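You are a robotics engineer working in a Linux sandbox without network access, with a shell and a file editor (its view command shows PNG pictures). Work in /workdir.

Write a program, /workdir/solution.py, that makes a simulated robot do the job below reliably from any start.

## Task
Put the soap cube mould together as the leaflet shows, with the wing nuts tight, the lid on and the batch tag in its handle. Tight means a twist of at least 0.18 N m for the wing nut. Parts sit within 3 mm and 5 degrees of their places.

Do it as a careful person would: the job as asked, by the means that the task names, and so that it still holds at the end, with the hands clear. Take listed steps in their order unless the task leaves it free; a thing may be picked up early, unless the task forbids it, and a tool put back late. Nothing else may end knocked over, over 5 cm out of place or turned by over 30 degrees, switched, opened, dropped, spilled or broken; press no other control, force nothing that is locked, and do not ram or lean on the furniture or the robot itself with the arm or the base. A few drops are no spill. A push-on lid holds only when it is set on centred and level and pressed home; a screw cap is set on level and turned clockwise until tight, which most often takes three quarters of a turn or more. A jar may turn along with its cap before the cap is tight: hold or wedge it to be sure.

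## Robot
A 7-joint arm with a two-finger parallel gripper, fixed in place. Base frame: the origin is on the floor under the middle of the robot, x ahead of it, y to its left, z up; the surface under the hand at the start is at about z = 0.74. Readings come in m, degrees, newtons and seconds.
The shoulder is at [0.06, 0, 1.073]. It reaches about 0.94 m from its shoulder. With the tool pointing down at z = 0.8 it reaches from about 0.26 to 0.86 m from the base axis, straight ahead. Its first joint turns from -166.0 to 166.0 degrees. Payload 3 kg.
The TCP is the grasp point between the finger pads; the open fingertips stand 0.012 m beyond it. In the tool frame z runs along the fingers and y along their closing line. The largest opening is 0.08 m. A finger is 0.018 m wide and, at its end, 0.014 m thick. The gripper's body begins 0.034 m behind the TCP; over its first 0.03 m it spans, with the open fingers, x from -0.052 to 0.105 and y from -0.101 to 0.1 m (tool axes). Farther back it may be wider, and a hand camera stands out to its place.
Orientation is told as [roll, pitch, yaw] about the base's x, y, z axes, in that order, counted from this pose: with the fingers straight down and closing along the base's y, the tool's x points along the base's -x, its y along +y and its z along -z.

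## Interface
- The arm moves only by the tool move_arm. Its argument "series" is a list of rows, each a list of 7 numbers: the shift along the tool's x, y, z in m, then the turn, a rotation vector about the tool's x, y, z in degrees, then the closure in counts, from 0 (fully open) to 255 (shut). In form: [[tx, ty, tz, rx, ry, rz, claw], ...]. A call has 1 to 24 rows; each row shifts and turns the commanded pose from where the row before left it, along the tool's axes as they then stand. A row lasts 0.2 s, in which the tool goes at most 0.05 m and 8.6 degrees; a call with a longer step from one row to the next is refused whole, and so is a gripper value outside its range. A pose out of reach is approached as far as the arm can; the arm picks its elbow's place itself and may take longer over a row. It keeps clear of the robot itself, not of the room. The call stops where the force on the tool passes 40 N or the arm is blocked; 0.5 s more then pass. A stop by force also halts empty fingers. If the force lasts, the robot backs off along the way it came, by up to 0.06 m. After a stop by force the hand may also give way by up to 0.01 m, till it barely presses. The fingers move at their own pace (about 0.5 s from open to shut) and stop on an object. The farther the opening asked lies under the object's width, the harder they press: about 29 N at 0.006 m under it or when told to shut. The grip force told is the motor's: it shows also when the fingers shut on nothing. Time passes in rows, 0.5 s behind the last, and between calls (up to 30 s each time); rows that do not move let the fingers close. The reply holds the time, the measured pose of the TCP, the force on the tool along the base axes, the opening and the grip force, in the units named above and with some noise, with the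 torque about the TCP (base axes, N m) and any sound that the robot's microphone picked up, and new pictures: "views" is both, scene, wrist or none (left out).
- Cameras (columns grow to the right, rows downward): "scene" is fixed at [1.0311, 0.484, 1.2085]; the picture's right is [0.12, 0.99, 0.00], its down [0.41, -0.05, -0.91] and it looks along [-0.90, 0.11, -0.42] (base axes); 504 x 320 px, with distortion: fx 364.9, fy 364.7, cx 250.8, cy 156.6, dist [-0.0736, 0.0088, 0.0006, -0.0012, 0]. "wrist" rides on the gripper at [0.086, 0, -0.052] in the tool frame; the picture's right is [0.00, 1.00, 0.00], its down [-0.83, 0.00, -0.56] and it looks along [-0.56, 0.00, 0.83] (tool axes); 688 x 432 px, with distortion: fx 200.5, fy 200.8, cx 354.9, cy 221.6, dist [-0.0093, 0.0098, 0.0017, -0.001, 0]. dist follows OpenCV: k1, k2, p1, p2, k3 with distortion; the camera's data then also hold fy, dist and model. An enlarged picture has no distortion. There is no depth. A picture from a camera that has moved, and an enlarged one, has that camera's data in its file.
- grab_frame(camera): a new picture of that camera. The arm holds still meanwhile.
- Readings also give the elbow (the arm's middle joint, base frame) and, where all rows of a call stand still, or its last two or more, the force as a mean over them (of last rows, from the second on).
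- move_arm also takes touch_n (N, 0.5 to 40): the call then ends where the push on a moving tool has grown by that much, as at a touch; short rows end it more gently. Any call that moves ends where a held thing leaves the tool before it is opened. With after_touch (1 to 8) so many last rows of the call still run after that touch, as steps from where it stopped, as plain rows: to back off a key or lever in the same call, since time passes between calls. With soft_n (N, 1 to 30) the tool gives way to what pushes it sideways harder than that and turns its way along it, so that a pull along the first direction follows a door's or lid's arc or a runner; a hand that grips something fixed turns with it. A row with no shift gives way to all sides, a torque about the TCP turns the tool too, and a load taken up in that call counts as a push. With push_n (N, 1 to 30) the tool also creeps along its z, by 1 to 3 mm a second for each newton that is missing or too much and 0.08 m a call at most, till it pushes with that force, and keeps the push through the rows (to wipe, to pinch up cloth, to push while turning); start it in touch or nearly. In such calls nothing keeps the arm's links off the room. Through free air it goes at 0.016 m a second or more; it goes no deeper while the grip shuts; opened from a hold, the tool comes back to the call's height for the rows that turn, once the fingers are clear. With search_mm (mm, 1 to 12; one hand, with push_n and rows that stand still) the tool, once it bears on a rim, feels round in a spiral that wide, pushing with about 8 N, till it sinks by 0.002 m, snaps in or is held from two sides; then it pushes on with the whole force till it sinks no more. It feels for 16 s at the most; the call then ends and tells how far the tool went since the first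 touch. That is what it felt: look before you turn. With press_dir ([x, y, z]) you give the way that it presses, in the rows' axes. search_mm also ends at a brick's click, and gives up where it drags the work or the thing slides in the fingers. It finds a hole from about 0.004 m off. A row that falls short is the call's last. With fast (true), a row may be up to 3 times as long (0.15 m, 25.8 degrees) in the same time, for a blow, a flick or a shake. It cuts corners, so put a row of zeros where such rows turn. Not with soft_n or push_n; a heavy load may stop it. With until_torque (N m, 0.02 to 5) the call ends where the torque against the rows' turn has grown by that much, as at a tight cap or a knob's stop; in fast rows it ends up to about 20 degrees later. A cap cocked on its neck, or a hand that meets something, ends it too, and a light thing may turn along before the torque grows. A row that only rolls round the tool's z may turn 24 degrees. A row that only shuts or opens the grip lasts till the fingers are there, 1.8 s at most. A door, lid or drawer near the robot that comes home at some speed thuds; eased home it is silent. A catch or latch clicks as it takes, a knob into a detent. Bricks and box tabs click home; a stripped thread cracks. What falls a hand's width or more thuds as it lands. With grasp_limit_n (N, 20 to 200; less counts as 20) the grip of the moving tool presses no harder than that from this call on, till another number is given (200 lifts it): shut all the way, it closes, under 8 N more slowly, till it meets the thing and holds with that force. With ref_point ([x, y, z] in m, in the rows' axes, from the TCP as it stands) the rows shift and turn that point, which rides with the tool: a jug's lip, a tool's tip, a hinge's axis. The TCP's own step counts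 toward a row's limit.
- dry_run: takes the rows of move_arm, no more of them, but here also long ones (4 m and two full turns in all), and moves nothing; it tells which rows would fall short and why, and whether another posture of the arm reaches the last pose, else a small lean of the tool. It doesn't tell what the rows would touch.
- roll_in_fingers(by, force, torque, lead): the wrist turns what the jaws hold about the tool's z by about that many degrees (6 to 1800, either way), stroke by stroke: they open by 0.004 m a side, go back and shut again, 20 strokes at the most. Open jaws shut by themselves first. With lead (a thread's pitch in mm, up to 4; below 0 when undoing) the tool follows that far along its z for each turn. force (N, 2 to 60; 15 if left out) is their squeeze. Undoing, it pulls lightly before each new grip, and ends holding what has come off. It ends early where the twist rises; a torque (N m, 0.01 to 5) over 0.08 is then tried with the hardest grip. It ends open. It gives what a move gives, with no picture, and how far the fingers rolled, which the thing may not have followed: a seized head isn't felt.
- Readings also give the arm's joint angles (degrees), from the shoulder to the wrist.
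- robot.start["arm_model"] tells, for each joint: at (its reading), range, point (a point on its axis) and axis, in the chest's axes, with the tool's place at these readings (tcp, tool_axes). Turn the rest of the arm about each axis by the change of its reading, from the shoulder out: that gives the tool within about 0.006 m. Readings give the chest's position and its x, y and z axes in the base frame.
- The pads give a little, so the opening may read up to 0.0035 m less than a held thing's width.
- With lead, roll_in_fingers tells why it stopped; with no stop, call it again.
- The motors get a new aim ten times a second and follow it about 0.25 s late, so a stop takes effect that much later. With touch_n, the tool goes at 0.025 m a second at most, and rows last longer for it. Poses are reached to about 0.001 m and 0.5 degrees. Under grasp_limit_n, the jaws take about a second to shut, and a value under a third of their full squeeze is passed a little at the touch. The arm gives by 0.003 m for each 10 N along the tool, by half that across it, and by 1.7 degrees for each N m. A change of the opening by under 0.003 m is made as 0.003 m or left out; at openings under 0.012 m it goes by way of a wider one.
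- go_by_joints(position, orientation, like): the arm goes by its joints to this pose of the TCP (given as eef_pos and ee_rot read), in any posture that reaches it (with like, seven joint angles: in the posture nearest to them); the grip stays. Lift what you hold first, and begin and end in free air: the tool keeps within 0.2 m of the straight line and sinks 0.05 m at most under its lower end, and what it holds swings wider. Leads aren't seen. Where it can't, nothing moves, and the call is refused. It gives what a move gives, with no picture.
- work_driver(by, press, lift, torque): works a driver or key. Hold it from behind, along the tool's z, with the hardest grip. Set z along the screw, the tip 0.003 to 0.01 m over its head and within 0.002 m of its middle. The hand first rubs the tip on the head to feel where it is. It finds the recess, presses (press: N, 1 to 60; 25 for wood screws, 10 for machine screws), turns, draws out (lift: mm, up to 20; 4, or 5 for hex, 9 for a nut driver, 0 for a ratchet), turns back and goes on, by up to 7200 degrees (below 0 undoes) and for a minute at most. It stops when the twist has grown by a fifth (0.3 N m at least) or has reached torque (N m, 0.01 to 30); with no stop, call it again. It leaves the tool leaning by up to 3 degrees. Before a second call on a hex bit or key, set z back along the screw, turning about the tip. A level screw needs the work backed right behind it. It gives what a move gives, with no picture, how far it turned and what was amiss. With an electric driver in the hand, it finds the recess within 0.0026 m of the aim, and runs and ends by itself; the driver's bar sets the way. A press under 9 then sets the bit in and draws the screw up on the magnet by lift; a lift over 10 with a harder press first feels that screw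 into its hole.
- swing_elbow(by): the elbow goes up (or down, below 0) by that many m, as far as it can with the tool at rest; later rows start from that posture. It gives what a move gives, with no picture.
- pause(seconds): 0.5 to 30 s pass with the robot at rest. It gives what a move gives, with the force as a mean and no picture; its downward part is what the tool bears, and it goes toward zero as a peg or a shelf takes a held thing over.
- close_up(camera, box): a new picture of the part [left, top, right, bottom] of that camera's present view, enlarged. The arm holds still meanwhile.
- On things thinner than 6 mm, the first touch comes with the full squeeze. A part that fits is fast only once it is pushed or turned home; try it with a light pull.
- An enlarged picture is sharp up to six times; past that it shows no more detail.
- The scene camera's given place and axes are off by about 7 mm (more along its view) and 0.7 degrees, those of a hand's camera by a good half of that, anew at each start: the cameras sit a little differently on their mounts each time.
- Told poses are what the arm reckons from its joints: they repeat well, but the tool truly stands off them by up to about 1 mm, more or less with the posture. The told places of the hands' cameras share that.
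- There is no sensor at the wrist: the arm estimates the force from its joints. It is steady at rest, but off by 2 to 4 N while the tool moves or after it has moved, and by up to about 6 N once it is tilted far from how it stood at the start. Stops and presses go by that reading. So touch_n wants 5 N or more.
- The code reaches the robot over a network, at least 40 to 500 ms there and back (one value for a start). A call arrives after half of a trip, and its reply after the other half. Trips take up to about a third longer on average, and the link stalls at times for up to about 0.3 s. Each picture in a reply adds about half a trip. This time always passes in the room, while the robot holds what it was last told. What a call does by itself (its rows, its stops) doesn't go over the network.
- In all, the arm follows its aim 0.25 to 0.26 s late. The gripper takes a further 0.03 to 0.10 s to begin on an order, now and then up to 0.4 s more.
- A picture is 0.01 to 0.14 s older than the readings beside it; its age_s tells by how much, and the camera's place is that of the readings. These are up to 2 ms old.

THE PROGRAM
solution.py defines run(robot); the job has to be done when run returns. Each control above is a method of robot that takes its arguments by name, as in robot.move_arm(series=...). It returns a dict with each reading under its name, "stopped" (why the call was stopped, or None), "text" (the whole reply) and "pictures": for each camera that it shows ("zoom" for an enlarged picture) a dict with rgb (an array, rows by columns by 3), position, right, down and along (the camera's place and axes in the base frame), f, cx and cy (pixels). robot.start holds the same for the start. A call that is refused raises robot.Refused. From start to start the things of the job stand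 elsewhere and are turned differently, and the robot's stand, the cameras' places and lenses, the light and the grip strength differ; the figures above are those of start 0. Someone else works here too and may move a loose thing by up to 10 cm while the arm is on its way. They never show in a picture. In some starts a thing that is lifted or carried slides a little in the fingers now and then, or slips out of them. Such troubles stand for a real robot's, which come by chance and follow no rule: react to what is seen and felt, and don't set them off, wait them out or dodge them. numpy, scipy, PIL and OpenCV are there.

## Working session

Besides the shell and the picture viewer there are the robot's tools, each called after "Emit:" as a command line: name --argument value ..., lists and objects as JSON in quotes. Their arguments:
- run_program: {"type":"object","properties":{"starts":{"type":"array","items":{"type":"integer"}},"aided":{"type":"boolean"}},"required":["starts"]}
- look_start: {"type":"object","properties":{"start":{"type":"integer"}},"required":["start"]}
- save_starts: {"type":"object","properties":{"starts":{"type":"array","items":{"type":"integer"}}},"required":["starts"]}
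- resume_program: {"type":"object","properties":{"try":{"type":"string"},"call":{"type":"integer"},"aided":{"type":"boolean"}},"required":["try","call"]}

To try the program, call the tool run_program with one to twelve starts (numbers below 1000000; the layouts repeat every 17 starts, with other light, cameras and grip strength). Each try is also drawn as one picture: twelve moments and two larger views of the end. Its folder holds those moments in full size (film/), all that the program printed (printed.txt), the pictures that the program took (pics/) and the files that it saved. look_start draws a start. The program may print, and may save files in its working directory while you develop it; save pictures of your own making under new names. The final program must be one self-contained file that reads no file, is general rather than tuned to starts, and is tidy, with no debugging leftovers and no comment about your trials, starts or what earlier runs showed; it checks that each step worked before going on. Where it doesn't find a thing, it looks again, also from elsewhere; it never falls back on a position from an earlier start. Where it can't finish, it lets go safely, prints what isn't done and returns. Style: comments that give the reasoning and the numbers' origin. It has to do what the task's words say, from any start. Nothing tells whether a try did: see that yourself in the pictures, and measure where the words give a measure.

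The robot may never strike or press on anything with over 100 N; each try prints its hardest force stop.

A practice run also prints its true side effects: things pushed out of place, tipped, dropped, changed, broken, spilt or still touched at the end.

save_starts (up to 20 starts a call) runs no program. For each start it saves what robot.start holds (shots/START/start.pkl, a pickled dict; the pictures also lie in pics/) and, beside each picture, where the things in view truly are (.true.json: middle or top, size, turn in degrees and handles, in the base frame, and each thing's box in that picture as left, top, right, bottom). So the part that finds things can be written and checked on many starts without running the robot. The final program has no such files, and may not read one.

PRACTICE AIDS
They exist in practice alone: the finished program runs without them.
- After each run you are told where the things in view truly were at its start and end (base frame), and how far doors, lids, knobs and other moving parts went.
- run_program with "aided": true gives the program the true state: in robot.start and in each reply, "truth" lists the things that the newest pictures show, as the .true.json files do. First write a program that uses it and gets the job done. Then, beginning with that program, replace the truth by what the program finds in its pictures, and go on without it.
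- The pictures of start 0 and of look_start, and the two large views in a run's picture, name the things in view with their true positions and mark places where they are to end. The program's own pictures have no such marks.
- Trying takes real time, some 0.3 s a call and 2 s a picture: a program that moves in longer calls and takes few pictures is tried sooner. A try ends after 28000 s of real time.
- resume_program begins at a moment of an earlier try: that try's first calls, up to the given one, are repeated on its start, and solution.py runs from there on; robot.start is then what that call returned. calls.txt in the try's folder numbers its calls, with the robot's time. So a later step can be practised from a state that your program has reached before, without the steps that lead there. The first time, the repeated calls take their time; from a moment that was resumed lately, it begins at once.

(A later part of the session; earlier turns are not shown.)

```bash
cd /workdir && cat src/a_head.py src/b_shapes.py
```

```text
"""Puts the soap cube mould together in the order of its leaflet.

The fits between the parts are about half a millimetre, finer than the cameras' told places and the
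arm's told pose. So every part is described by its edges (sizes measured on the kit), the hand camera
is calibrated on the mould's base, and before each insertion the held part and its seat are measured
in the same picture, where those errors cancel.

Lengths are in m and angles in degrees, except in the parts' drawings, which are in mm.
A pose is a 4 x 4 matrix in the robot's base frame.
"""
import collections
import contextlib
import functools
import itertools

import cv2
import numpy as np
from scipy import ndimage
from scipy.optimize import least_squares
from scipy.spatial import ConvexHull
from scipy.spatial.transform import Rotation

MM = 0.001
TABLE = 0.74  # the height of the table, as the task gives it


# ---------------------------------------------------------------------------------------- poses

def pose(position=(0, 0, 0), rotation=None):
    matrix = np.eye(4)
    matrix[:3, 3] = position
    if rotation is not None:
        matrix[:3, :3] = rotation
    return matrix


def shift(x=0.0, y=0.0, z=0.0):
    return pose((x, y, z))


def turn(axis, degrees):
    return pose(rotation=cv2.Rodrigues(np.radians(degrees) * np.eye(3)['xyz'.index(axis)])[0])


def inv(matrix):
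    return np.linalg.inv(matrix)


def from_step(step):
    """The pose of a step: three shifts and a rotation vector in degrees."""
    return pose(step[:3], Rotation.from_rotvec(step[3:], degrees=True).as_matrix())


def to_step(matrix):
    return np.r_[matrix[:3, 3], Rotation.from_matrix(matrix[:3, :3]).as_rotvec(degrees=True)]


def apply(matrix, points):
    return np.asarray(points) @ matrix[:3, :3].T + matrix[:3, 3]


def unit(vectors):
    return vectors / (np.linalg.norm(vectors, axis=-1, keepdims=True) + 1e-12)


def wrap(degrees, period=360):
    return (degrees + period / 2) % period - period / 2


def heading(vector):
    return np.degrees(np.arctan2(vector[1], vector[0]))


def yaw_of(matrix):
    return heading(matrix[:3, 0])


def tilt_of(matrix):
    return np.degrees(np.arccos(np.clip(matrix[2, 2], -1, 1)))


def standing(position, yaw):
    return pose(position) @ turn('z', yaw)


def upright(matrix):
    return standing(matrix[:3, 3], yaw_of(matrix))


def raised(matrix, height):
    return shift(z=height) @ matrix


def distance(a, b):
    return np.linalg.norm(a[:3, 3] - b[:3, 3])


DOWN = turn('y', 180)  # the tool's axes at roll = pitch = yaw = 0


# ------------------------------------------------------------------------------ the parts' drawings

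class Shape:
    """A thing as a camera sees it: pieces of edge, round rods, and convex solids that hide edges.

    It is drawn in mm, with the origin in the middle of its foot, x along it and z up.
    """
    FACES = 12  # every solid is padded to this many faces, so that all are tested in one array

    def __init__(self, name, size, piece=7.0):
        self.name, self.size, self.piece = name, np.array(size) * MM, piece
        self.points, self.reaches = np.zeros((0, 3)), np.zeros((0, 3))
        self.solids, self.rods = np.zeros((0, self.FACES, 4)), []
        self.middle = shift(z=self.size[2] / 2)
        self.radii = np.sqrt(np.sum(self.size ** 2) - self.size ** 2) / 2  # of its corners, about each axis

    def line(self, a, b):
        a, b = np.array(a, float), np.array(b, float)
        count = max(1, round(np.linalg.norm(b - a) / self.piece))
        along = (np.arange(count)[:, None] + 0.5) / count
        self._add(a + along * (b - a), np.tile(0.3 * (b - a) / count, (count, 1)))

    def loop(self, corners):
        for a, b in zip(corners, [*corners[1:], corners[0]]):
            self.line(a, b)

    def rectangle(self, half_x, half_y, z, y=0.0):
        self.loop([(i * half_x, y + j * half_y, z) for i, j in ((1, 1), (-1, 1), (-1, -1), (1, -1))])

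    def ring(self, centre, radius, count=12):
        angle = (np.arange(count) + 0.5) * 2 * np.pi / count
        spoke = radius * np.c_[np.cos(angle), np.sin(angle), 0 * angle]
        self._add(centre + spoke, 0.12 * np.cross((0, 0, 1), spoke))

    def solid(self, corners):
        # 0.15 mm undersize, so that a solid doesn't hide its own visible edges.
        faces = np.unique(ConvexHull(np.array(corners, float)).equations.round(5), axis=0)
        faces[:, 3] = (faces[:, 3] + 0.15) * MM
        self.solids = np.concatenate([self.solids, [np.resize(faces, (self.FACES, 4))]])

    def block(self, xs, ys, zs):
        self.solid(list(itertools.product(xs, ys, zs)))

    def prism(self, xs, ys, zs):
        """A block with all its edges."""
        self.block(xs, ys, zs)
        for a, b in itertools.combinations(itertools.product(xs, ys, zs), 2):
            if np.count_nonzero(np.subtract(a, b)) == 1:
                self.line(a, b)

    def box(self, half_x, half_y, low, high):
        self.prism((-half_x, half_x), (-half_y, half_y), (low, high))

    def rod(self, x, y, heights, radii):
        """An upright cylinder or cone: where its outline lies depends on the camera."""
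        angles = np.arange(10) * np.pi / 5
        self.solid([(x + r * np.cos(a), y + r * np.sin(a), z) for z, r in zip(heights, radii) for a in angles])
        count = max(2, round((heights[1] - heights[0]) / self.piece))
        for part in (np.arange(count) + 0.5) / count:
            z, radius = (np.interp(part, (0, 1), ends) for ends in (heights, radii))
            self.rods.append(np.array([x, y, z, radius, 0.3 * (heights[1] - heights[0]) / count]) * MM)

    def _add(self, points, reaches):
        self.points = np.r_[self.points, points * MM]
        self.reaches = np.r_[self.reaches, reaches * MM]

    def edges(self, eye):
        """The middles and half lengths of all pieces of edge, for a camera at `eye` (shape's frame)."""
        if not self.rods:
            return self.points, self.reaches
        rods = np.array(self.rods)
        side = unit(np.cross((0, 0, 1), eye - rods[:, :3])) * rods[:, 3:4]
        up = rods[:, 4:] * (0, 0, 1)
        return np.r_[self.points, rods[:, :3] + side, rods[:, :3] - side], np.r_[self.reaches, up, up]

    def corners(self):
        x, y, z = self.size
        return np.array(list(itertools.product((-x / 2, x / 2), (-y / 2, y / 2), (0, z))))


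CROSS_X = (-61.1, -20.4, 20.4, 61.1)  # where the short dividers stand: five cells along the mould
CROSS_Y = (-20.5, 20.5)               # where the long dividers stand: three cells across it
STUD_X, STUD_Y, STUD_TOP = 124.7, 70.0, 68.5
END_GROOVE_X = 106.2                  # the middle of the grooves that take the short walls
WALL_HEIGHT, BAR_HEIGHT, BASE_HEIGHT, LINER = 50.0, 10.0, 20.0, 0.7
DIVIDER_HEIGHT, RIB_HEIGHT, LID_HEIGHT, SLOT_DEPTH = 44.0, 6.0, 36.0, 13.8
HUB_HEIGHT, THROAT = 10.1, 4.0


def slot(x):
    """A divider's slot: 4 mm wide, with a 6.6 mm mouth. (mouth, side, side, mouth) along x."""
    return x - 3.3, x - 2, x + 2, x + 3.3


def teeth(half, cuts):
    """What is left between the cuts, each as (mouth, side, side, mouth) along x."""
    return np.r_[-half, -half, np.ravel(cuts), half, half].reshape(-1, 4)[:, [1, 0, 3, 2]]


def draw_wall(name, length, thickness, cuts, depth, bevel=0.0):
    """A wall with upright grooves in its -y face; they widen in their top 4 mm. Its ends may be bevelled in their last 4 mm."""
    shape = Shape(name, (length, thickness, WALL_HEIGHT))
    half, back, top, throat = length / 2, thickness / 2, WALL_HEIGHT, WALL_HEIGHT - THROAT
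    floor = depth - back

    def flank(side, mouth):
        """The corners (x, z) of an end or of a groove's side, from the foot up."""
        heel = np.clip(side, bevel - half, half - bevel)
        return [(heel, 0), *[(side, THROAT)] * int(heel != side), *[(side, throat)] * int(mouth != side), (mouth, top)]

    def piece(flanks, ys, face):
        shape.solid([(x, y, z) for corners in flanks for x, z in corners for y in ys])
        for corners in flanks:
            for (x0, z0), (x1, z1) in zip(corners, corners[1:]):
                shape.line((x0, face, z0), (x1, face, z1))

    piece([flank(x, x) for x in (-half, half)], (floor, back), back)
    outline, foot = [(half, back, top), (-half, back, top)], [(half - bevel, back, 0), (bevel - half, back, 0)]
    for mouth_0, side_0, side_1, mouth_1 in teeth(half, cuts):
        flanks = flank(side_0, mouth_0), flank(side_1, mouth_1)
        piece(flanks, (-back, floor + 1), -back)
        for corners, end, z in ((outline, -1, top), (foot, 0, 0)):
            corners += [(flanks[k][end][0], y, z) for k, y in ((0, floor), (0, -back), (1, -back), (1, floor))]
        for side, mouth in ((side_0, mouth_0), (side_1, mouth_1)):
            if side != mouth:
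                shape.line((side, -back, throat), (side, floor, throat))
    shape.loop(outline)
    shape.loop(foot)
    return shape


def draw_long_wall():
    wide = (98.3, 99.6, 112.75, 112.75)  # only its inner side has a lead-in
    shape = draw_wall('long wall', 276, 20, [[-x for x in wide[::-1]], *map(slot, CROSS_X), wide], 6.0)
    for x in (-STUD_X, STUD_X):
        shape.ring((x, 0, WALL_HEIGHT), 4.6)
    return shape


def draw_divider(name, length, crossings, slots_up):
    """A 3 mm plate, 44 mm high, slotted to half its height."""
    shape = Shape(name, (length, 3, 44))
    half = length / 2
    spine, rim = (0, 44) if slots_up else (44, 0)
    throat = rim + (-3 if slots_up else 3)
    shape.block((-half, half), (-1.5, 1.5), (spine, 22))
    outline = [(half, spine), (-half, spine)]
    for mouth_0, side_0, side_1, mouth_1 in teeth(half, [slot(x) for x in crossings]):
        shape.block((mouth_0, mouth_1), (-1.5, 1.5), (spine, rim))
        outline += [(side_0, 22), (side_0, throat), (mouth_0, rim), (mouth_1, rim), (side_1, throat), (side_1, 22)]
    for y in (-1.5, 1.5):
        shape.loop([(x, y, z) for x, z in outline])
    for x, z in outline:
        if z == 44:
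            shape.line((x, -1.5, z), (x, 1.5, z))
    return shape


def draw_plain(name, size, piece=7.0):
    shape = Shape(name, size, piece)
    shape.box(size[0] / 2, size[1] / 2, 0, size[2])
    return shape


def draw_bar():
    shape = draw_plain('clamp bar', (172, 35.8, BAR_HEIGHT))
    for x in (-STUD_Y, STUD_Y):
        shape.ring((x, 0, BAR_HEIGHT), 4.8)
    return shape


def draw_base():
    """Unlike the others it has its origin in its top face, on which the mould is built."""
    shape = Shape('base', (290, 180, STUD_TOP))
    shape.box(144.8, 89.8, -16.5, 0)
    shape.rectangle(100.15, 60.15, LINER)
    for x, y in itertools.product((-STUD_X, STUD_X), (-STUD_Y, STUD_Y)):
        shape.rod(x, y, (0, STUD_TOP - 1), (4, 4))
        shape.ring((x, y, STUD_TOP), 3, 8)
    return shape


def draw_lid():
    """The pane is clear: it hides nothing, and the ribs under it show."""
    shape = Shape('lid', (209, 160, LID_HEIGHT))
    for z in (RIB_HEIGHT, RIB_HEIGHT + 4):
        shape.rectangle(104.5, 79.9, z)
    for y in (-53.4, 53.4):
        shape.rectangle(98.2, 4.9, RIB_HEIGHT, y)
    shape.box(46, 9.5, RIB_HEIGHT + 4, LID_HEIGHT)
    shape.rectangle(38, 2.65, LID_HEIGHT)
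    return shape


def draw_nut():
    shape = Shape('wing nut', (33, 17, 19), piece=3.0)
    shape.rod(0, 0, (0, HUB_HEIGHT), (8.3, 7.5))
    for z, radius in ((0, 8.3), (HUB_HEIGHT, 7.5)):
        shape.ring((0, 0, z), radius, 16)
        shape.ring((0, 0, z), 4.25)
    wing = ((6.7, HUB_HEIGHT), (10.6, 19.0), (14.4, 19.0), (16.5, 14.4), (13.8, 6.2), (8.0, 3.2))
    for side in (-1, 1):
        shape.solid([(side * x, y, z) for x, z in wing for y in (-1.7, 1.7)])
        for (x0, z0), (x1, z1) in zip(wing, wing[1:]):
            shape.line((side * x1, -1.7, z1), (side * x1, 1.7, z1))
            for y in (-1.7, 1.7):
                shape.line((side * x0, y, z0), (side * x1, y, z1))
    return shape


def draw_wrist():
    """All the room that the wrist may take, in the tool's frame: it is 120 mm thick and stands 88 mm off to any side."""
    shape = Shape('wrist', (0, 0, 0))
    shape.rod(0, 0, (-210, -147), (160, 112))
    shape.ring((0, 0, -147), 112, 24)
    return shape


WRIST = draw_wrist()
BASE = draw_base()
LONG_WALL = draw_long_wall()
SHORT_WALL = draw_wall('short wall', 129.7, 11.7, [slot(y) for y in CROSS_Y], 4.5, bevel=2.0)
LONG_DIVIDER = draw_divider('long divider', 207, CROSS_X, slots_up=True)
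SHORT_DIVIDER = draw_divider('short divider', 130, CROSS_Y, slots_up=False)
BAR = draw_bar()
LID = draw_lid()
TAG = draw_plain('batch tag', (74, 2.2, 50), piece=5.0)
NUT = draw_nut()
RACKS = {plate: draw_plain('rack', (plate.size[0] / MM + 10, 13, 12)) for plate in (LONG_DIVIDER, SHORT_DIVIDER, TAG)}
SNAG = draw_plain('snag', (6, 6, 6))
BAR_REST = draw_plain('rest', (8, 36, 8))  # one stands 40 mm to each side of a bar's middle
RACK_SCREEN = Shape('screen', (0, 0, 0))   # only there to hide a plate's foot, with room for the plate to be off
RACK_SCREEN.block((-130, 130), (-30, 30), (-5, 12.5))
# The table, from a point on its front edge. Only 180 mm of that edge are drawn.
TABLE_SLAB = Shape('table', (2600, 1400, 0))
TABLE_SLAB.block((-1300, 300), (0, 700), (-150, 0))
TABLE_SLAB.line((10, 0, 0), (190, 0, 0))
# What stands taller than the kit, from the mat under the base's middle: shelves at the table's left end (with 40 mm
# for the hand to swing), a counter with goods at its right one, and the leaflet, which leans back by 30 degrees.
SURROUNDINGS = Shape('surroundings', (0, 0, 0))
SURROUNDINGS.block((-2000, -600), (-2000, 2000), (-1000, 2000))
SURROUNDINGS.block((660, 2000), (-2000, 2000), (-1000, 55))
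SURROUNDINGS.block((725, 2000), (-2000, 2000), (-1000, 2000))
SURROUNDINGS.solid([(x, y, z) for x in (-220, 260) for y, z in ((175, -9), (333, 265), (450, -9))])
FINGER_END, FINGER_SIDE = 12.3 * MM, 9.3 * MM  # from the TCP
FINGER_CORNERS = ((-FINGER_SIDE, 0, FINGER_END), (FINGER_SIDE, 0, FINGER_END))


@functools.lru_cache
def draw_hand(opening):
    """The fingers, the body and the camera on its stalk, in the tool's frame; the opening is in mm."""
    shape = Shape('hand', (0, 0, 0))
    inner = opening / 2
    for side in (-1, 1):
        shape.prism((-9.3, 9.3), (side * inner, side * (inner + 14.5)), (-7, 12.3))
        shape.solid([(x, side * (inner + y), z)
                     for x in (-11, 11) for y, z in ((8, -6), (15, -6), (27, -27), (27, -34), (10, -34))])
    shape.prism((-21, 21), (-101, 101), (-42, -34))
    shape.prism((-32, 32), (-101, 101), (-110, -42))
    shape.prism((-52, -32), (-25, 25), (-110, -45))
    shape.prism((32, 105), (-45, 45), (-90, -38))
    return shape


class Part:
    """A shape at a place. Of a part in the mould, `seat` is the place where it belongs. One that has `fallen`
    may lie any way; all others stand on their foot."""

    def __init__(self, shape, place, seat=None, fallen=False):
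        self.shape, self.place, self.seat, self.fallen = shape, place, seat, fallen

    def middle(self):
        return (self.place @ self.shape.middle)[:3, 3]

    def corners(self):
        return apply(self.place, self.shape.corners())

    def stands_over(self, point, margin):
        return np.max(ConvexHull(self.corners()[:, :2]).equations @ (*point[:2], 1)) < margin

    def solids(self):
        """The solids as faces (a, b, c, d); inside is where all of a solid's faces give less than zero."""
        return self.shape.solids @ inv(self.place)

    def gaps(self, points):
        """About how far each point is from the part; below zero it is inside."""
        solids = self.solids()
        depths = (points @ solids[..., :3].reshape(-1, 3).T).reshape(len(points), -1, Shape.FACES) + solids[..., 3]
        return depths.max(axis=2).min(axis=1)

    def gap_to(self, others):
        """About the least distance to the other parts."""
        pairs = (pair for other in others for pair in ((self, other), (other, self)))
        return min((one.gaps(apply(other.place, other.shape.points)).min() for one, other in pairs), default=1.0)

    def is_among(self, others):
        """Whether it is one of the others over again. That shows in no gap, as the two then share all their edges."""
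        return any(other.shape is self.shape and np.linalg.norm(self.middle() - other.middle()) < 5 * MM for other in others)

    def moved(self, slide):
        return Part(self.shape, shift(*slide) @ self.place, fallen=True)
```

```bash
cd /workdir && cat src/i_nuts.py src/z_run.py
```

```text
# ----------------------------------------------------------------------------------------- wing nuts

WING_SPAN, WING_WIDEST, HUB_WIDTH = 0.033, 14.4 * MM, 16.6 * MM  # the span, its height over the foot; the hub
PITCH = 1.25 * MM  # of an M8 thread
HAND_BODY = draw_hand(0).points[draw_hand(0).points[:, 2] < -0.03]
SWINGS = (0, 30, -30, 60, -60, 90, -90, 120, -120, 150, -150, 180)


class NutGrasp:
    """The tool on a nut that lies any way. The jaws close on the wings' tips or across the hub, and the hand
    leans by `pitch` about their line, to the side where the nut's top leans by `tilt`.

    For the last of the arm's reach, they may come `askew` and take only the nearest 8 mm, which is mostly a wing.
    """

    def __init__(self, nut, on_hub, side, pitch, end, askew=None):
        self.on_hub, self.pitch, self.hull = on_hub, pitch, apply(nut.place, NUT_HULL)
        # Only a grasp along a line of the nut that is about level holds it as it lies.
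        slopes = np.degrees(np.arcsin(np.abs(nut.place[2, :2])))
        self.level = slopes[on_hub] <= max(27, slopes.min()) and askew is None
        width, height = (HUB_WIDTH, 6 * MM) if on_hub else (WING_SPAN, WING_WIDEST)
        touched = apply(nut.place, (0, 0, height) + np.outer((-0.5, 0.5), np.eye(3)[on_hub]) * width)
        frame = standing(touched.mean(axis=0), heading(nut.place[:3, on_hub]) + side + (askew or 0))
        across = apply(inv(frame), self.hull)[:, 1]
        self.frame, self.width = frame @ shift(y=(across.min() + across.max()) / 2), np.ptp(across)
        self.tilt = np.degrees(np.arctan2(frame[:3, 0] @ nut.place[:3, 2], nut.place[2, 2]))
        # The fingers' lowest corner goes 5 mm under what they touch, or else right to the ground.
        self.to_ground = touched[:, 2].min() - 5 * MM < self.hull[:, 2].min() and askew is None
        deepest = max(touched[:, 2].min() - 5 * MM, self.hull[:, 2].min()) - frame[2, 3]
        # Leaning pads begin at that corner. The nut goes where their middle is 3 mm over it, or 2 mm at the ground.
        slope, over = np.tan(np.radians(max(pitch, 1))), (2 if self.to_ground else 3) * MM
        beside = (min(over / slope, 2 * FINGER_SIDE) - over * slope) / 2
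        self.tool = (self.frame @ shift(beside, 0, deepest) @ turn('y', pitch) @ shift(-FINGER_SIDE, 0, FINGER_END)
                     @ turn('z', end) @ DOWN)
        if askew is not None:
            sideways, _, depths = apply(inv(self.tool), self.hull).T
            self.tool = self.tool @ shift(z=min(0, depths[np.abs(sideways) < FINGER_SIDE].min(initial=1) + 8 * MM - FINGER_END))

    def carried(self, spot, swing, tipping):
        """The motion that tips nut and tool about the jaws' line, swings them round, and lowers them onto a spot."""
        motion = turn('z', yaw_of(self.frame) + swing) @ turn('y', tipping) @ inv(self.frame)
        corners = apply(self.tool, FINGER_CORNERS)
        return shift(*spot) @ shift(z=-apply(motion, np.r_[self.hull, corners])[:, 2].min()) @ motion


def nut_grasps(nut, askew=None):
    return [NutGrasp(nut, *choice, askew) for choice in itertools.product((0, 1), (90, -90), range(0, 51, 5), (0, 180))]


class NutFitter:
    """Stands the wing nuts up, starts them on their studs, and runs them down."""
    STROKE = 210       # degrees: half a turn, and the 30 that the open fingers need to reach the wings
    STROKE_START = -170  # the last joint's angle at the start of a stroke; it ends 80 degrees from its other stop
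    PLAY = 0.009       # m by which the jaws are wider than a nut that they come down on
    TWIST = 0.4        # N m: the 0.18 asked for, and the 0.2 by which the reading wanders in a turn

    def __init__(self, arm, bench):
        self.arm, self.bench = arm, bench

    # Taking a nut

    def fits_there(self, tool, width, nut, full_depth=False):
        """Whether the hand has room. Unless it needs the full depth, a finger may land on the mat's edge 7 mm early."""
        bench, opening = self.bench, width + self.PLAY
        return (bench.ground.headroom(apply(tool, HAND_BODY)) > 3 * MM and self.arm.spare_reach(tool) > 0
                and hand_clear(tool, opening, bench.around(nut) + bench.snags)
                and hand_clear(raised(tool, (3.5 if full_depth else 8.5) * MM), opening, bench.fixtures) and self.arm.reaches(tool))

    def can_take(self, grasp, nut):
        return self.fits_there(grasp.tool, grasp.width, nut, grasp.to_ground)

    def upright_grasp(self, nut, place, grasp):
        """The tool's pose for taking a nut that stands at this place; None if the hand has no room."""
        tools = (upright(place) @ way @ grasp for way in BOTH_WAYS)
        return max((tool for tool in tools if self.fits_there(tool, WING_SPAN, nut, True)), key=self.arm.wrist_room, default=None)

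    def roomy_spots(self, nut, grasp):
        """Bare spots where this grasp has room however a standing nut is turned; the roomiest come first."""
        ground = self.bench.ground
        best = np.argsort(0.1 * np.linalg.norm(ground.bare - nut.place[:3, 3], axis=1) - np.minimum(ground.room, 0.08))
        roomy = (spot for spot in ground.bare[best[::4]]
                 if all(self.upright_grasp(nut, standing(spot, yaw), grasp) is not None for yaw in range(0, 180, 30)))
        return list(itertools.islice(roomy, 16))

    def plan_righting(self, nut, spots):
        """How to take a nut with the hand leaning one way and set it on its foot leaning the other way.

        Let go at under 50 degrees, a nut falls onto its foot; 25 leaves room for error. One that lies on its
        wings, at 123 degrees, is too far over for that. It is first laid on its side, and that exactly, or it
        rocks back.
        Returns the grasp, the tool's pose for setting it down, and the spot.
        """
        def miss(grasp, back):
            left = abs(grasp.tilt - grasp.pitch - back)
            return 8 * abs(left - 92) if abs(grasp.tilt) > 108 else left

        def cost(choice):
            """A standing nut is held deepest by its hub; by the tips it follows a tipping better."""
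            grasp, back = choice
            second_best = grasp.on_hub != (tilt_of(nut.place) < 5)
            return 0.7 * miss(*choice) + 9 * max(miss(*choice) - 25, 0) + grasp.pitch + 0.6 * abs(back) + 10 * second_best

        grasps = [grasp for grasp in nut_grasps(nut) if grasp.level and self.can_take(grasp, nut)]
        choices = [choice for choice in itertools.product(grasps, range(-45, 51, 5)) if miss(*choice) < 42]
        for (grasp, back), spot, swing in itertools.product(sorted(choices, key=cost), spots, SWINGS):
            setting = grasp.carried(spot, swing, -grasp.pitch - back) @ grasp.tool
            if self.fits_there(setting, grasp.width, nut):
                dbg('  right nut', grasp.width * 1e3, 'tilt', grasp.tilt, 'leans', grasp.pitch, back, 'swing', swing, spot * 1e3)
                return grasp, setting, spot
        return None

    def plan_shift(self, nut, spots):
        """How to carry a nut, lying as it does, to where the hand has the room and reach to lean far over it."""
        grasps = sorted(nut_grasps(nut), key=lambda grasp: (not grasp.level, grasp.pitch))
        grasps += [grasp for askew in (0, 10, -10, 20, -20, 30, -30, 45, -45, 60, -60, 75, -75, 90) for grasp in nut_grasps(nut, askew)]
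        takings = list(itertools.islice((grasp for grasp in grasps if self.can_take(grasp, nut)), 4))
        leaning = [grasp for grasp in grasps[::-1] if grasp.level and grasp.tilt > 0 and grasp.pitch >= 35]
        for then, spot, swing, grasp in itertools.product(leaning, spots, SWINGS, takings):
            carried = grasp.carried(spot, swing, 0)
            # The nut may settle 10 degrees off.
            later = [shift(*spot) @ turn('z', off) @ shift(*-spot) @ carried @ then.tool for off in (-10, 10)]
            if all(self.fits_there(tool, then.width, nut) for tool in later) and self.fits_there(carried @ grasp.tool, grasp.width, nut):
                dbg('  shift nut', grasp.width * 1e3, 'tilt', grasp.tilt, 'leans', grasp.pitch, 'then', then.pitch, 'swing', swing, spot * 1e3)
                return grasp, carried @ grasp.tool, spot
        return None

    def grip(self, nut, tool, width, to_ground=False):
        """Comes down on a nut until the fingers are there or meet the ground, and lifts it."""
        arm = self.arm
        arm.travel(raised(tool, 0.05), tool)
        arm.jaws(0.06)
        level = standing(apply(nut.place, NUT_MIDDLE[:3, 3]), 0)
        slide = Freedom([nut], (0.002, 0.002, 0, 0, 0, 3), (0.004, 0.004, 0, 0, 0, 8), level)
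        fit = Fit([arm.look(level[:3, 3] + 0.03 * np.r_[np.eye(3), -np.eye(3)])], [slide], self.bench.around(nut))
        dbg('  over nut', mmdeg(slide.step), fit.support)
        if fit.support < 0.5:
            raise Trouble('a wing nut is not where it was')
        tool = slide.motion @ tool
        arm.jaws(width + self.PLAY)
        if arm.move(raised(tool, 0.025)):
            raise Trouble('the hand met something over a wing nut')
        if not arm.move(raised(tool, 0.005), speed=0.025, touch_n=6):
            arm.move(raised(tool, -2 * MM * to_ground), speed=0.006, touch_n=5.5)
        dbg('  at nut', mmdeg(to_step(inv(tool) @ arm.tool)), arm.force)
        if to_ground and arm.tool[2, 3] > tool[2, 3] + 4 * MM:
            self.bench.note_snag(tool, width + self.PLAY)
            raise Trouble('the fingers met something beside a wing nut')
        arm.grip(width + self.PLAY)
        self.bench.loose.remove(nut)
        arm.move(raised(arm.aim, 0.025), speed=0.04)
        dbg('  lifted', arm.opening * 1e3, arm.force)
        if arm.opening < MM:
            raise Trouble('the fingers missed the wing nut')

    def move(self, nut, grasp, setting, spot):
        arm = self.arm
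        self.grip(nut, grasp.tool, grasp.width, grasp.to_ground)
        arm.travel(raised(setting, 0.02), setting)
        if not arm.move(raised(setting, 0.004), speed=0.025, touch_n=6):
            arm.move(raised(setting, -0.003), speed=0.006, touch_n=5)
        dbg('  set down', mmdeg(to_step(inv(setting) @ arm.tool)), arm.force)
        arm.release()
        arm.move(raised(arm.aim, 0.03), speed=0.06)
        nut = self.bench.measure_nut(spot)
        if nut is None:
            raise Trouble('a wing nut is not where it was set down')
        self.bench.loose.append(nut)

    def take(self, grasp):
        """Lifts a nut that stands on its foot with this grasp; if there is none, one is first set down that way."""
        bench = self.bench
        for _ in range(6):
            nuts = sorted((part for part in bench.loose if part.shape is NUT), key=lambda nut: tilt_of(nut.place))
            for nut in nuts:
                tool = self.upright_grasp(nut, nut.place, grasp) if tilt_of(nut.place) < 5 else None
                if tool is not None:
                    return self.grip(nut, tool, WING_SPAN)
            plans = ((nut, planner(nut, self.roomy_spots(nut, grasp)))
                     for planner in (self.plan_righting, self.plan_shift) for nut in nuts)
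            nut, plan = next(((nut, plan) for nut, plan in plans if plan), (None, None))
            if nut is None:
                raise Trouble('the hand finds no room at a wing nut' if nuts else 'no wing nut was found')
            self.move(nut, *plan)
        raise Trouble('a wing nut would not stand')

    # On the stud

    def plan_start(self, stud):
        """The grasp on the wings' tips, and the yaws through which it can turn the nut on this stud.

        At the end of its reach the hand has to lean outward, which leaves less of a turn.
        """
        yaws = self.arm.bearing(stud[:3, 3]) - np.arange(self.STROKE_START, 100, 6)
        for pitch in (0, 8, 12, 16, 20):
            # The tips lie as deep on the pads as leaves 2 mm between the fingers and the ground.
            grasp = shift(z=WING_WIDEST) @ turn('y', -pitch) @ shift(z=pitch / 8 * MM) @ DOWN
            reached = [yaw for yaw in yaws if self.arm.reaches(standing(stud[:3, 3], yaw) @ shift(z=0.008) @ grasp)]
            if len(reached) > 16:
                return turn('z', -90) @ grasp, reached[0] + 90, reached[-1] + 90
        raise Trouble('a stud is out of reach')

    def start(self, seat):
        """Sets a nut on its stud and turns it in the grip till the thread has taken."""
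        arm, bench = self.arm, self.bench
        grasp, first, last = self.plan_start(bench.base @ seat.place)
        dbg('===== nut', seat.place[:2, 3], 'pitch', tilt_of(grasp @ DOWN), 'yaws', first, last, 't', arm.reply['t'])
        self.take(grasp)
        if not arm.holds(WING_SPAN):
            raise Trouble('the fingers missed the tips of the wings')
        in_hand = inv(grasp)

        def tool_over(base, height, yaw):
            return standing(apply(base @ seat.place, (0, 0, height)), yaw) @ inv(in_hand)

        # It is carried round the mould, out of whose cells the fingers couldn't get it.
        over = tool_over(bench.base, seat.entry + 0.008, first)
        corner = apply(bench.base, (np.copysign(0.2, seat.place[0, 3]), -0.14, 0.1))
        with contextlib.suppress(Trouble):
            arm.travel(arm.overhead(tool_pose(corner, first - 90 + arm.bearing(corner) - arm.bearing(over[:3, 3]))))
        base, in_hand = bench.bring(NUT, in_hand, inv(bench.base) @ over @ in_hand)
        dbg('  in hand', mmdeg(to_step(grasp @ in_hand)))
        if tilt_of(arm.tool @ in_hand) > 8:
            raise Trouble('a wing nut has swivelled in the fingers')
        if not arm.move(tool_over(base, seat.entry + 0.003, first), speed=0.025, touch_n=10, rest=1):
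            arm.move(tool_over(base, seat.entry - 0.005, first), speed=0.006, touch_n=6)
        dbg('  on stud', mmdeg(to_step(inv(standing((base @ seat.place)[:3, 3], first)) @ arm.tool @ in_hand)), arm.force)
        height = (inv(base @ seat.place) @ arm.tool @ in_hand)[2, 3]
        # It meets the stud's tip within 2 mm of where that is expected, unless it isn't held as it seems to be.
        if abs(height - seat.entry) > 0.004:
            raise Trouble('a wing nut has not met its stud')
        lead = PITCH * (first - last) / 360
        arm.move(tool_over(base, height - 0.0005, first))
        arm.follow([tool_over(base, height - 0.0005 - lead * part, first + part * (last - first))
                    for part in np.linspace(0, 1, round((first - last) / 7))[1:]], rest=1)
        dbg('  turned ', mmdeg(to_step(inv(standing((base @ seat.place)[:3, 3], last)) @ arm.tool @ in_hand)), arm.force, arm.torque)
        arm.release()
        arm.move(arm.within_reach(raised(arm.aim, 0.03)), speed=0.08)

    def run_down(self, stud, wings, height):
        """Drives the nut with the open fingers astride its hub, as with a key. True once it takes the full twist."""
        arm = self.arm
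        bearing = arm.bearing(stud)

        def tool(height, yaw, lean):
            """The tool leans about the height at which it meets the wings."""
            frame = standing(stud + (0, 0, WING_WIDEST), bearing) @ turn('y', -lean)
            return frame @ standing((0, 0, height - WING_WIDEST), yaw - bearing) @ DOWN

        # Down, the fingers end over the seated hub; up, they clear the wings of a nut that has just taken.
        down, up = HUB_HEIGHT * MM + FINGER_END, 0.046
        lean = next((lean for lean in range(15) if arm.reaches(tool(down, bearing, lean))), 15)
        last = bearing - self.STROKE_START - self.STROKE
        yaw = last + 50 + (wings - last - 50) % 180
        arm.travel(tool(up, yaw, lean))
        arm.jaws(HUB_WIDTH + 0.0034)
        tight, free_strokes = False, (height - 1.5 * MM) / (PITCH / 2)
        for stroke in range(16):
            if arm.move(tool(down, yaw, lean), speed=0.025, touch_n=8):
                break
            # A stop takes effect 0.25 s late, so the strokes that may meet the bar go slowly.
            if arm.roll(yaw - last, pace=23.5 if stroke < free_strokes else 4, until_torque=self.TWIST):
                # A stop at speed can be a jolt: the twist is tried again slowly, from clear of the wings.
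                arm.roll(-10)
                dbg('  free', arm.torque, tool_yaw(arm.tool))
                tight = 'torque' in (arm.roll(36, pace=1.5, until_torque=self.TWIST) or '')
                dbg('  tight', tight, 'stroke', stroke, 'lean', lean, arm.torque, arm.force, tool_yaw(arm.tool), arm.opening * 1e3)
                break
            yaw = last + self.STROKE
            arm.move(tool(down, last + 5, lean), tool(up, last + 5, lean))
            arm.roll(5 - self.STROKE, rest=1)
        arm.move(arm.aim @ turn('z', -8), arm.aim @ turn('z', -8) @ shift(z=-0.03))
        return tight

    def see_on_stud(self, seat):
        stud = (self.bench.base @ seat.place)[:3, 3]
        nut = self.bench.measure_nut(stud + NUT_MIDDLE[:3, 3], stud[2] + np.array([0, 0.004, 0.008]))
        return nut if nut is not None and np.linalg.norm(nut.place[:2, 3] - stud[:2]) < 0.008 else None

    def put_in(self, seat, again):
        """On a second try the stud is looked at first: it may have its nut already."""
        bench = self.bench
        if not again or self.see_on_stud(seat) is None:
            if again or not any(part.shape is NUT for part in bench.loose):
                bench.survey(with_nuts=True)
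            self.start(seat)
        tight = False
        for _ in range(5):
            nut, stud = self.see_on_stud(seat), (bench.base @ seat.place)[:3, 3]
            if nut is None:
                raise Trouble('a wing nut has come off its stud')
            # The camera puts a seated nut 0.8 mm high.
            height = nut.place[2, 3] - stud[2] - 0.8 * MM
            if tight and height < MM:
                bench.built.append(Part(NUT, standing(seat.place[:3, 3], yaw_of(inv(bench.base) @ nut.place)), seat.place))
                return
            tight = self.run_down(np.r_[nut.place[:2, 3], stud[2]], yaw_of(nut.place), height)
        raise Trouble('a wing nut would not come tight')


# ------------------------------------------------------------------------------------------- the job

TRIES = 8  # at one seat, each after a new look at everything


def let_go(arm):
    """Puts what the hand holds back where it came from, and takes the hand up."""
    if arm.load is not None:
        taken_at, _ = arm.load
        if arm.opening > 0.5 * MM:
            with contextlib.suppress(Trouble):
                arm.travel(arm.overhead(taken_at), taken_at)
                if not arm.move(arm.within_reach(raised(taken_at, 0.025)), touch_n=15):
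                    arm.move(raised(taken_at, -0.003), speed=0.02, touch_n=8)
        arm.release()
    if arm.aim[2, 3] < TABLE + 0.12:
        arm.move(arm.within_reach(arm.aim @ shift(z=-0.025)), speed=0.06)
    arm.rise()


def work(arm, bench, todo):
    builder, nut_fitter = Builder(arm, bench), NutFitter(arm, bench)
    failures = 0
    while todo:
        seat = todo[0]
        try:
            if bench.table is None:
                bench.find_base()
                bench.calibrate()
                bench.first_survey()
            elif failures:
                let_go(arm)
                bench.find_mould()
            dbg(save_state(arm, bench, todo))
            (nut_fitter if seat.shape is NUT else builder).put_in(seat, again=failures > 0)
        except Trouble as trouble:
            failures += 1
            if failures >= TRIES:
                raise
            print(f'{trouble}; looking again')
        else:
            failures = 0
            arm.barred.clear()
            bench.snags.clear()
            todo.pop(0)


def run(robot):
    arm = Arm(robot)
    bench = Bench(arm)
    todo = [*WALLS_AND_DIVIDERS, *BARS, *NUTS, *LID_AND_TAG]
    try:
        arm.unhook()
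        work(arm, bench, todo)
    except Exception as trouble:  # whatever it is, the hand still has to let go safely
        dbg(_tb.format_exc()[-900:] if not isinstance(trouble, Trouble) else '')
        print(f'Stopped: {trouble}. Not done: {", ".join(seat.shape.name for seat in todo)}.')
    with contextlib.suppress(Trouble):
        let_go(arm)
```

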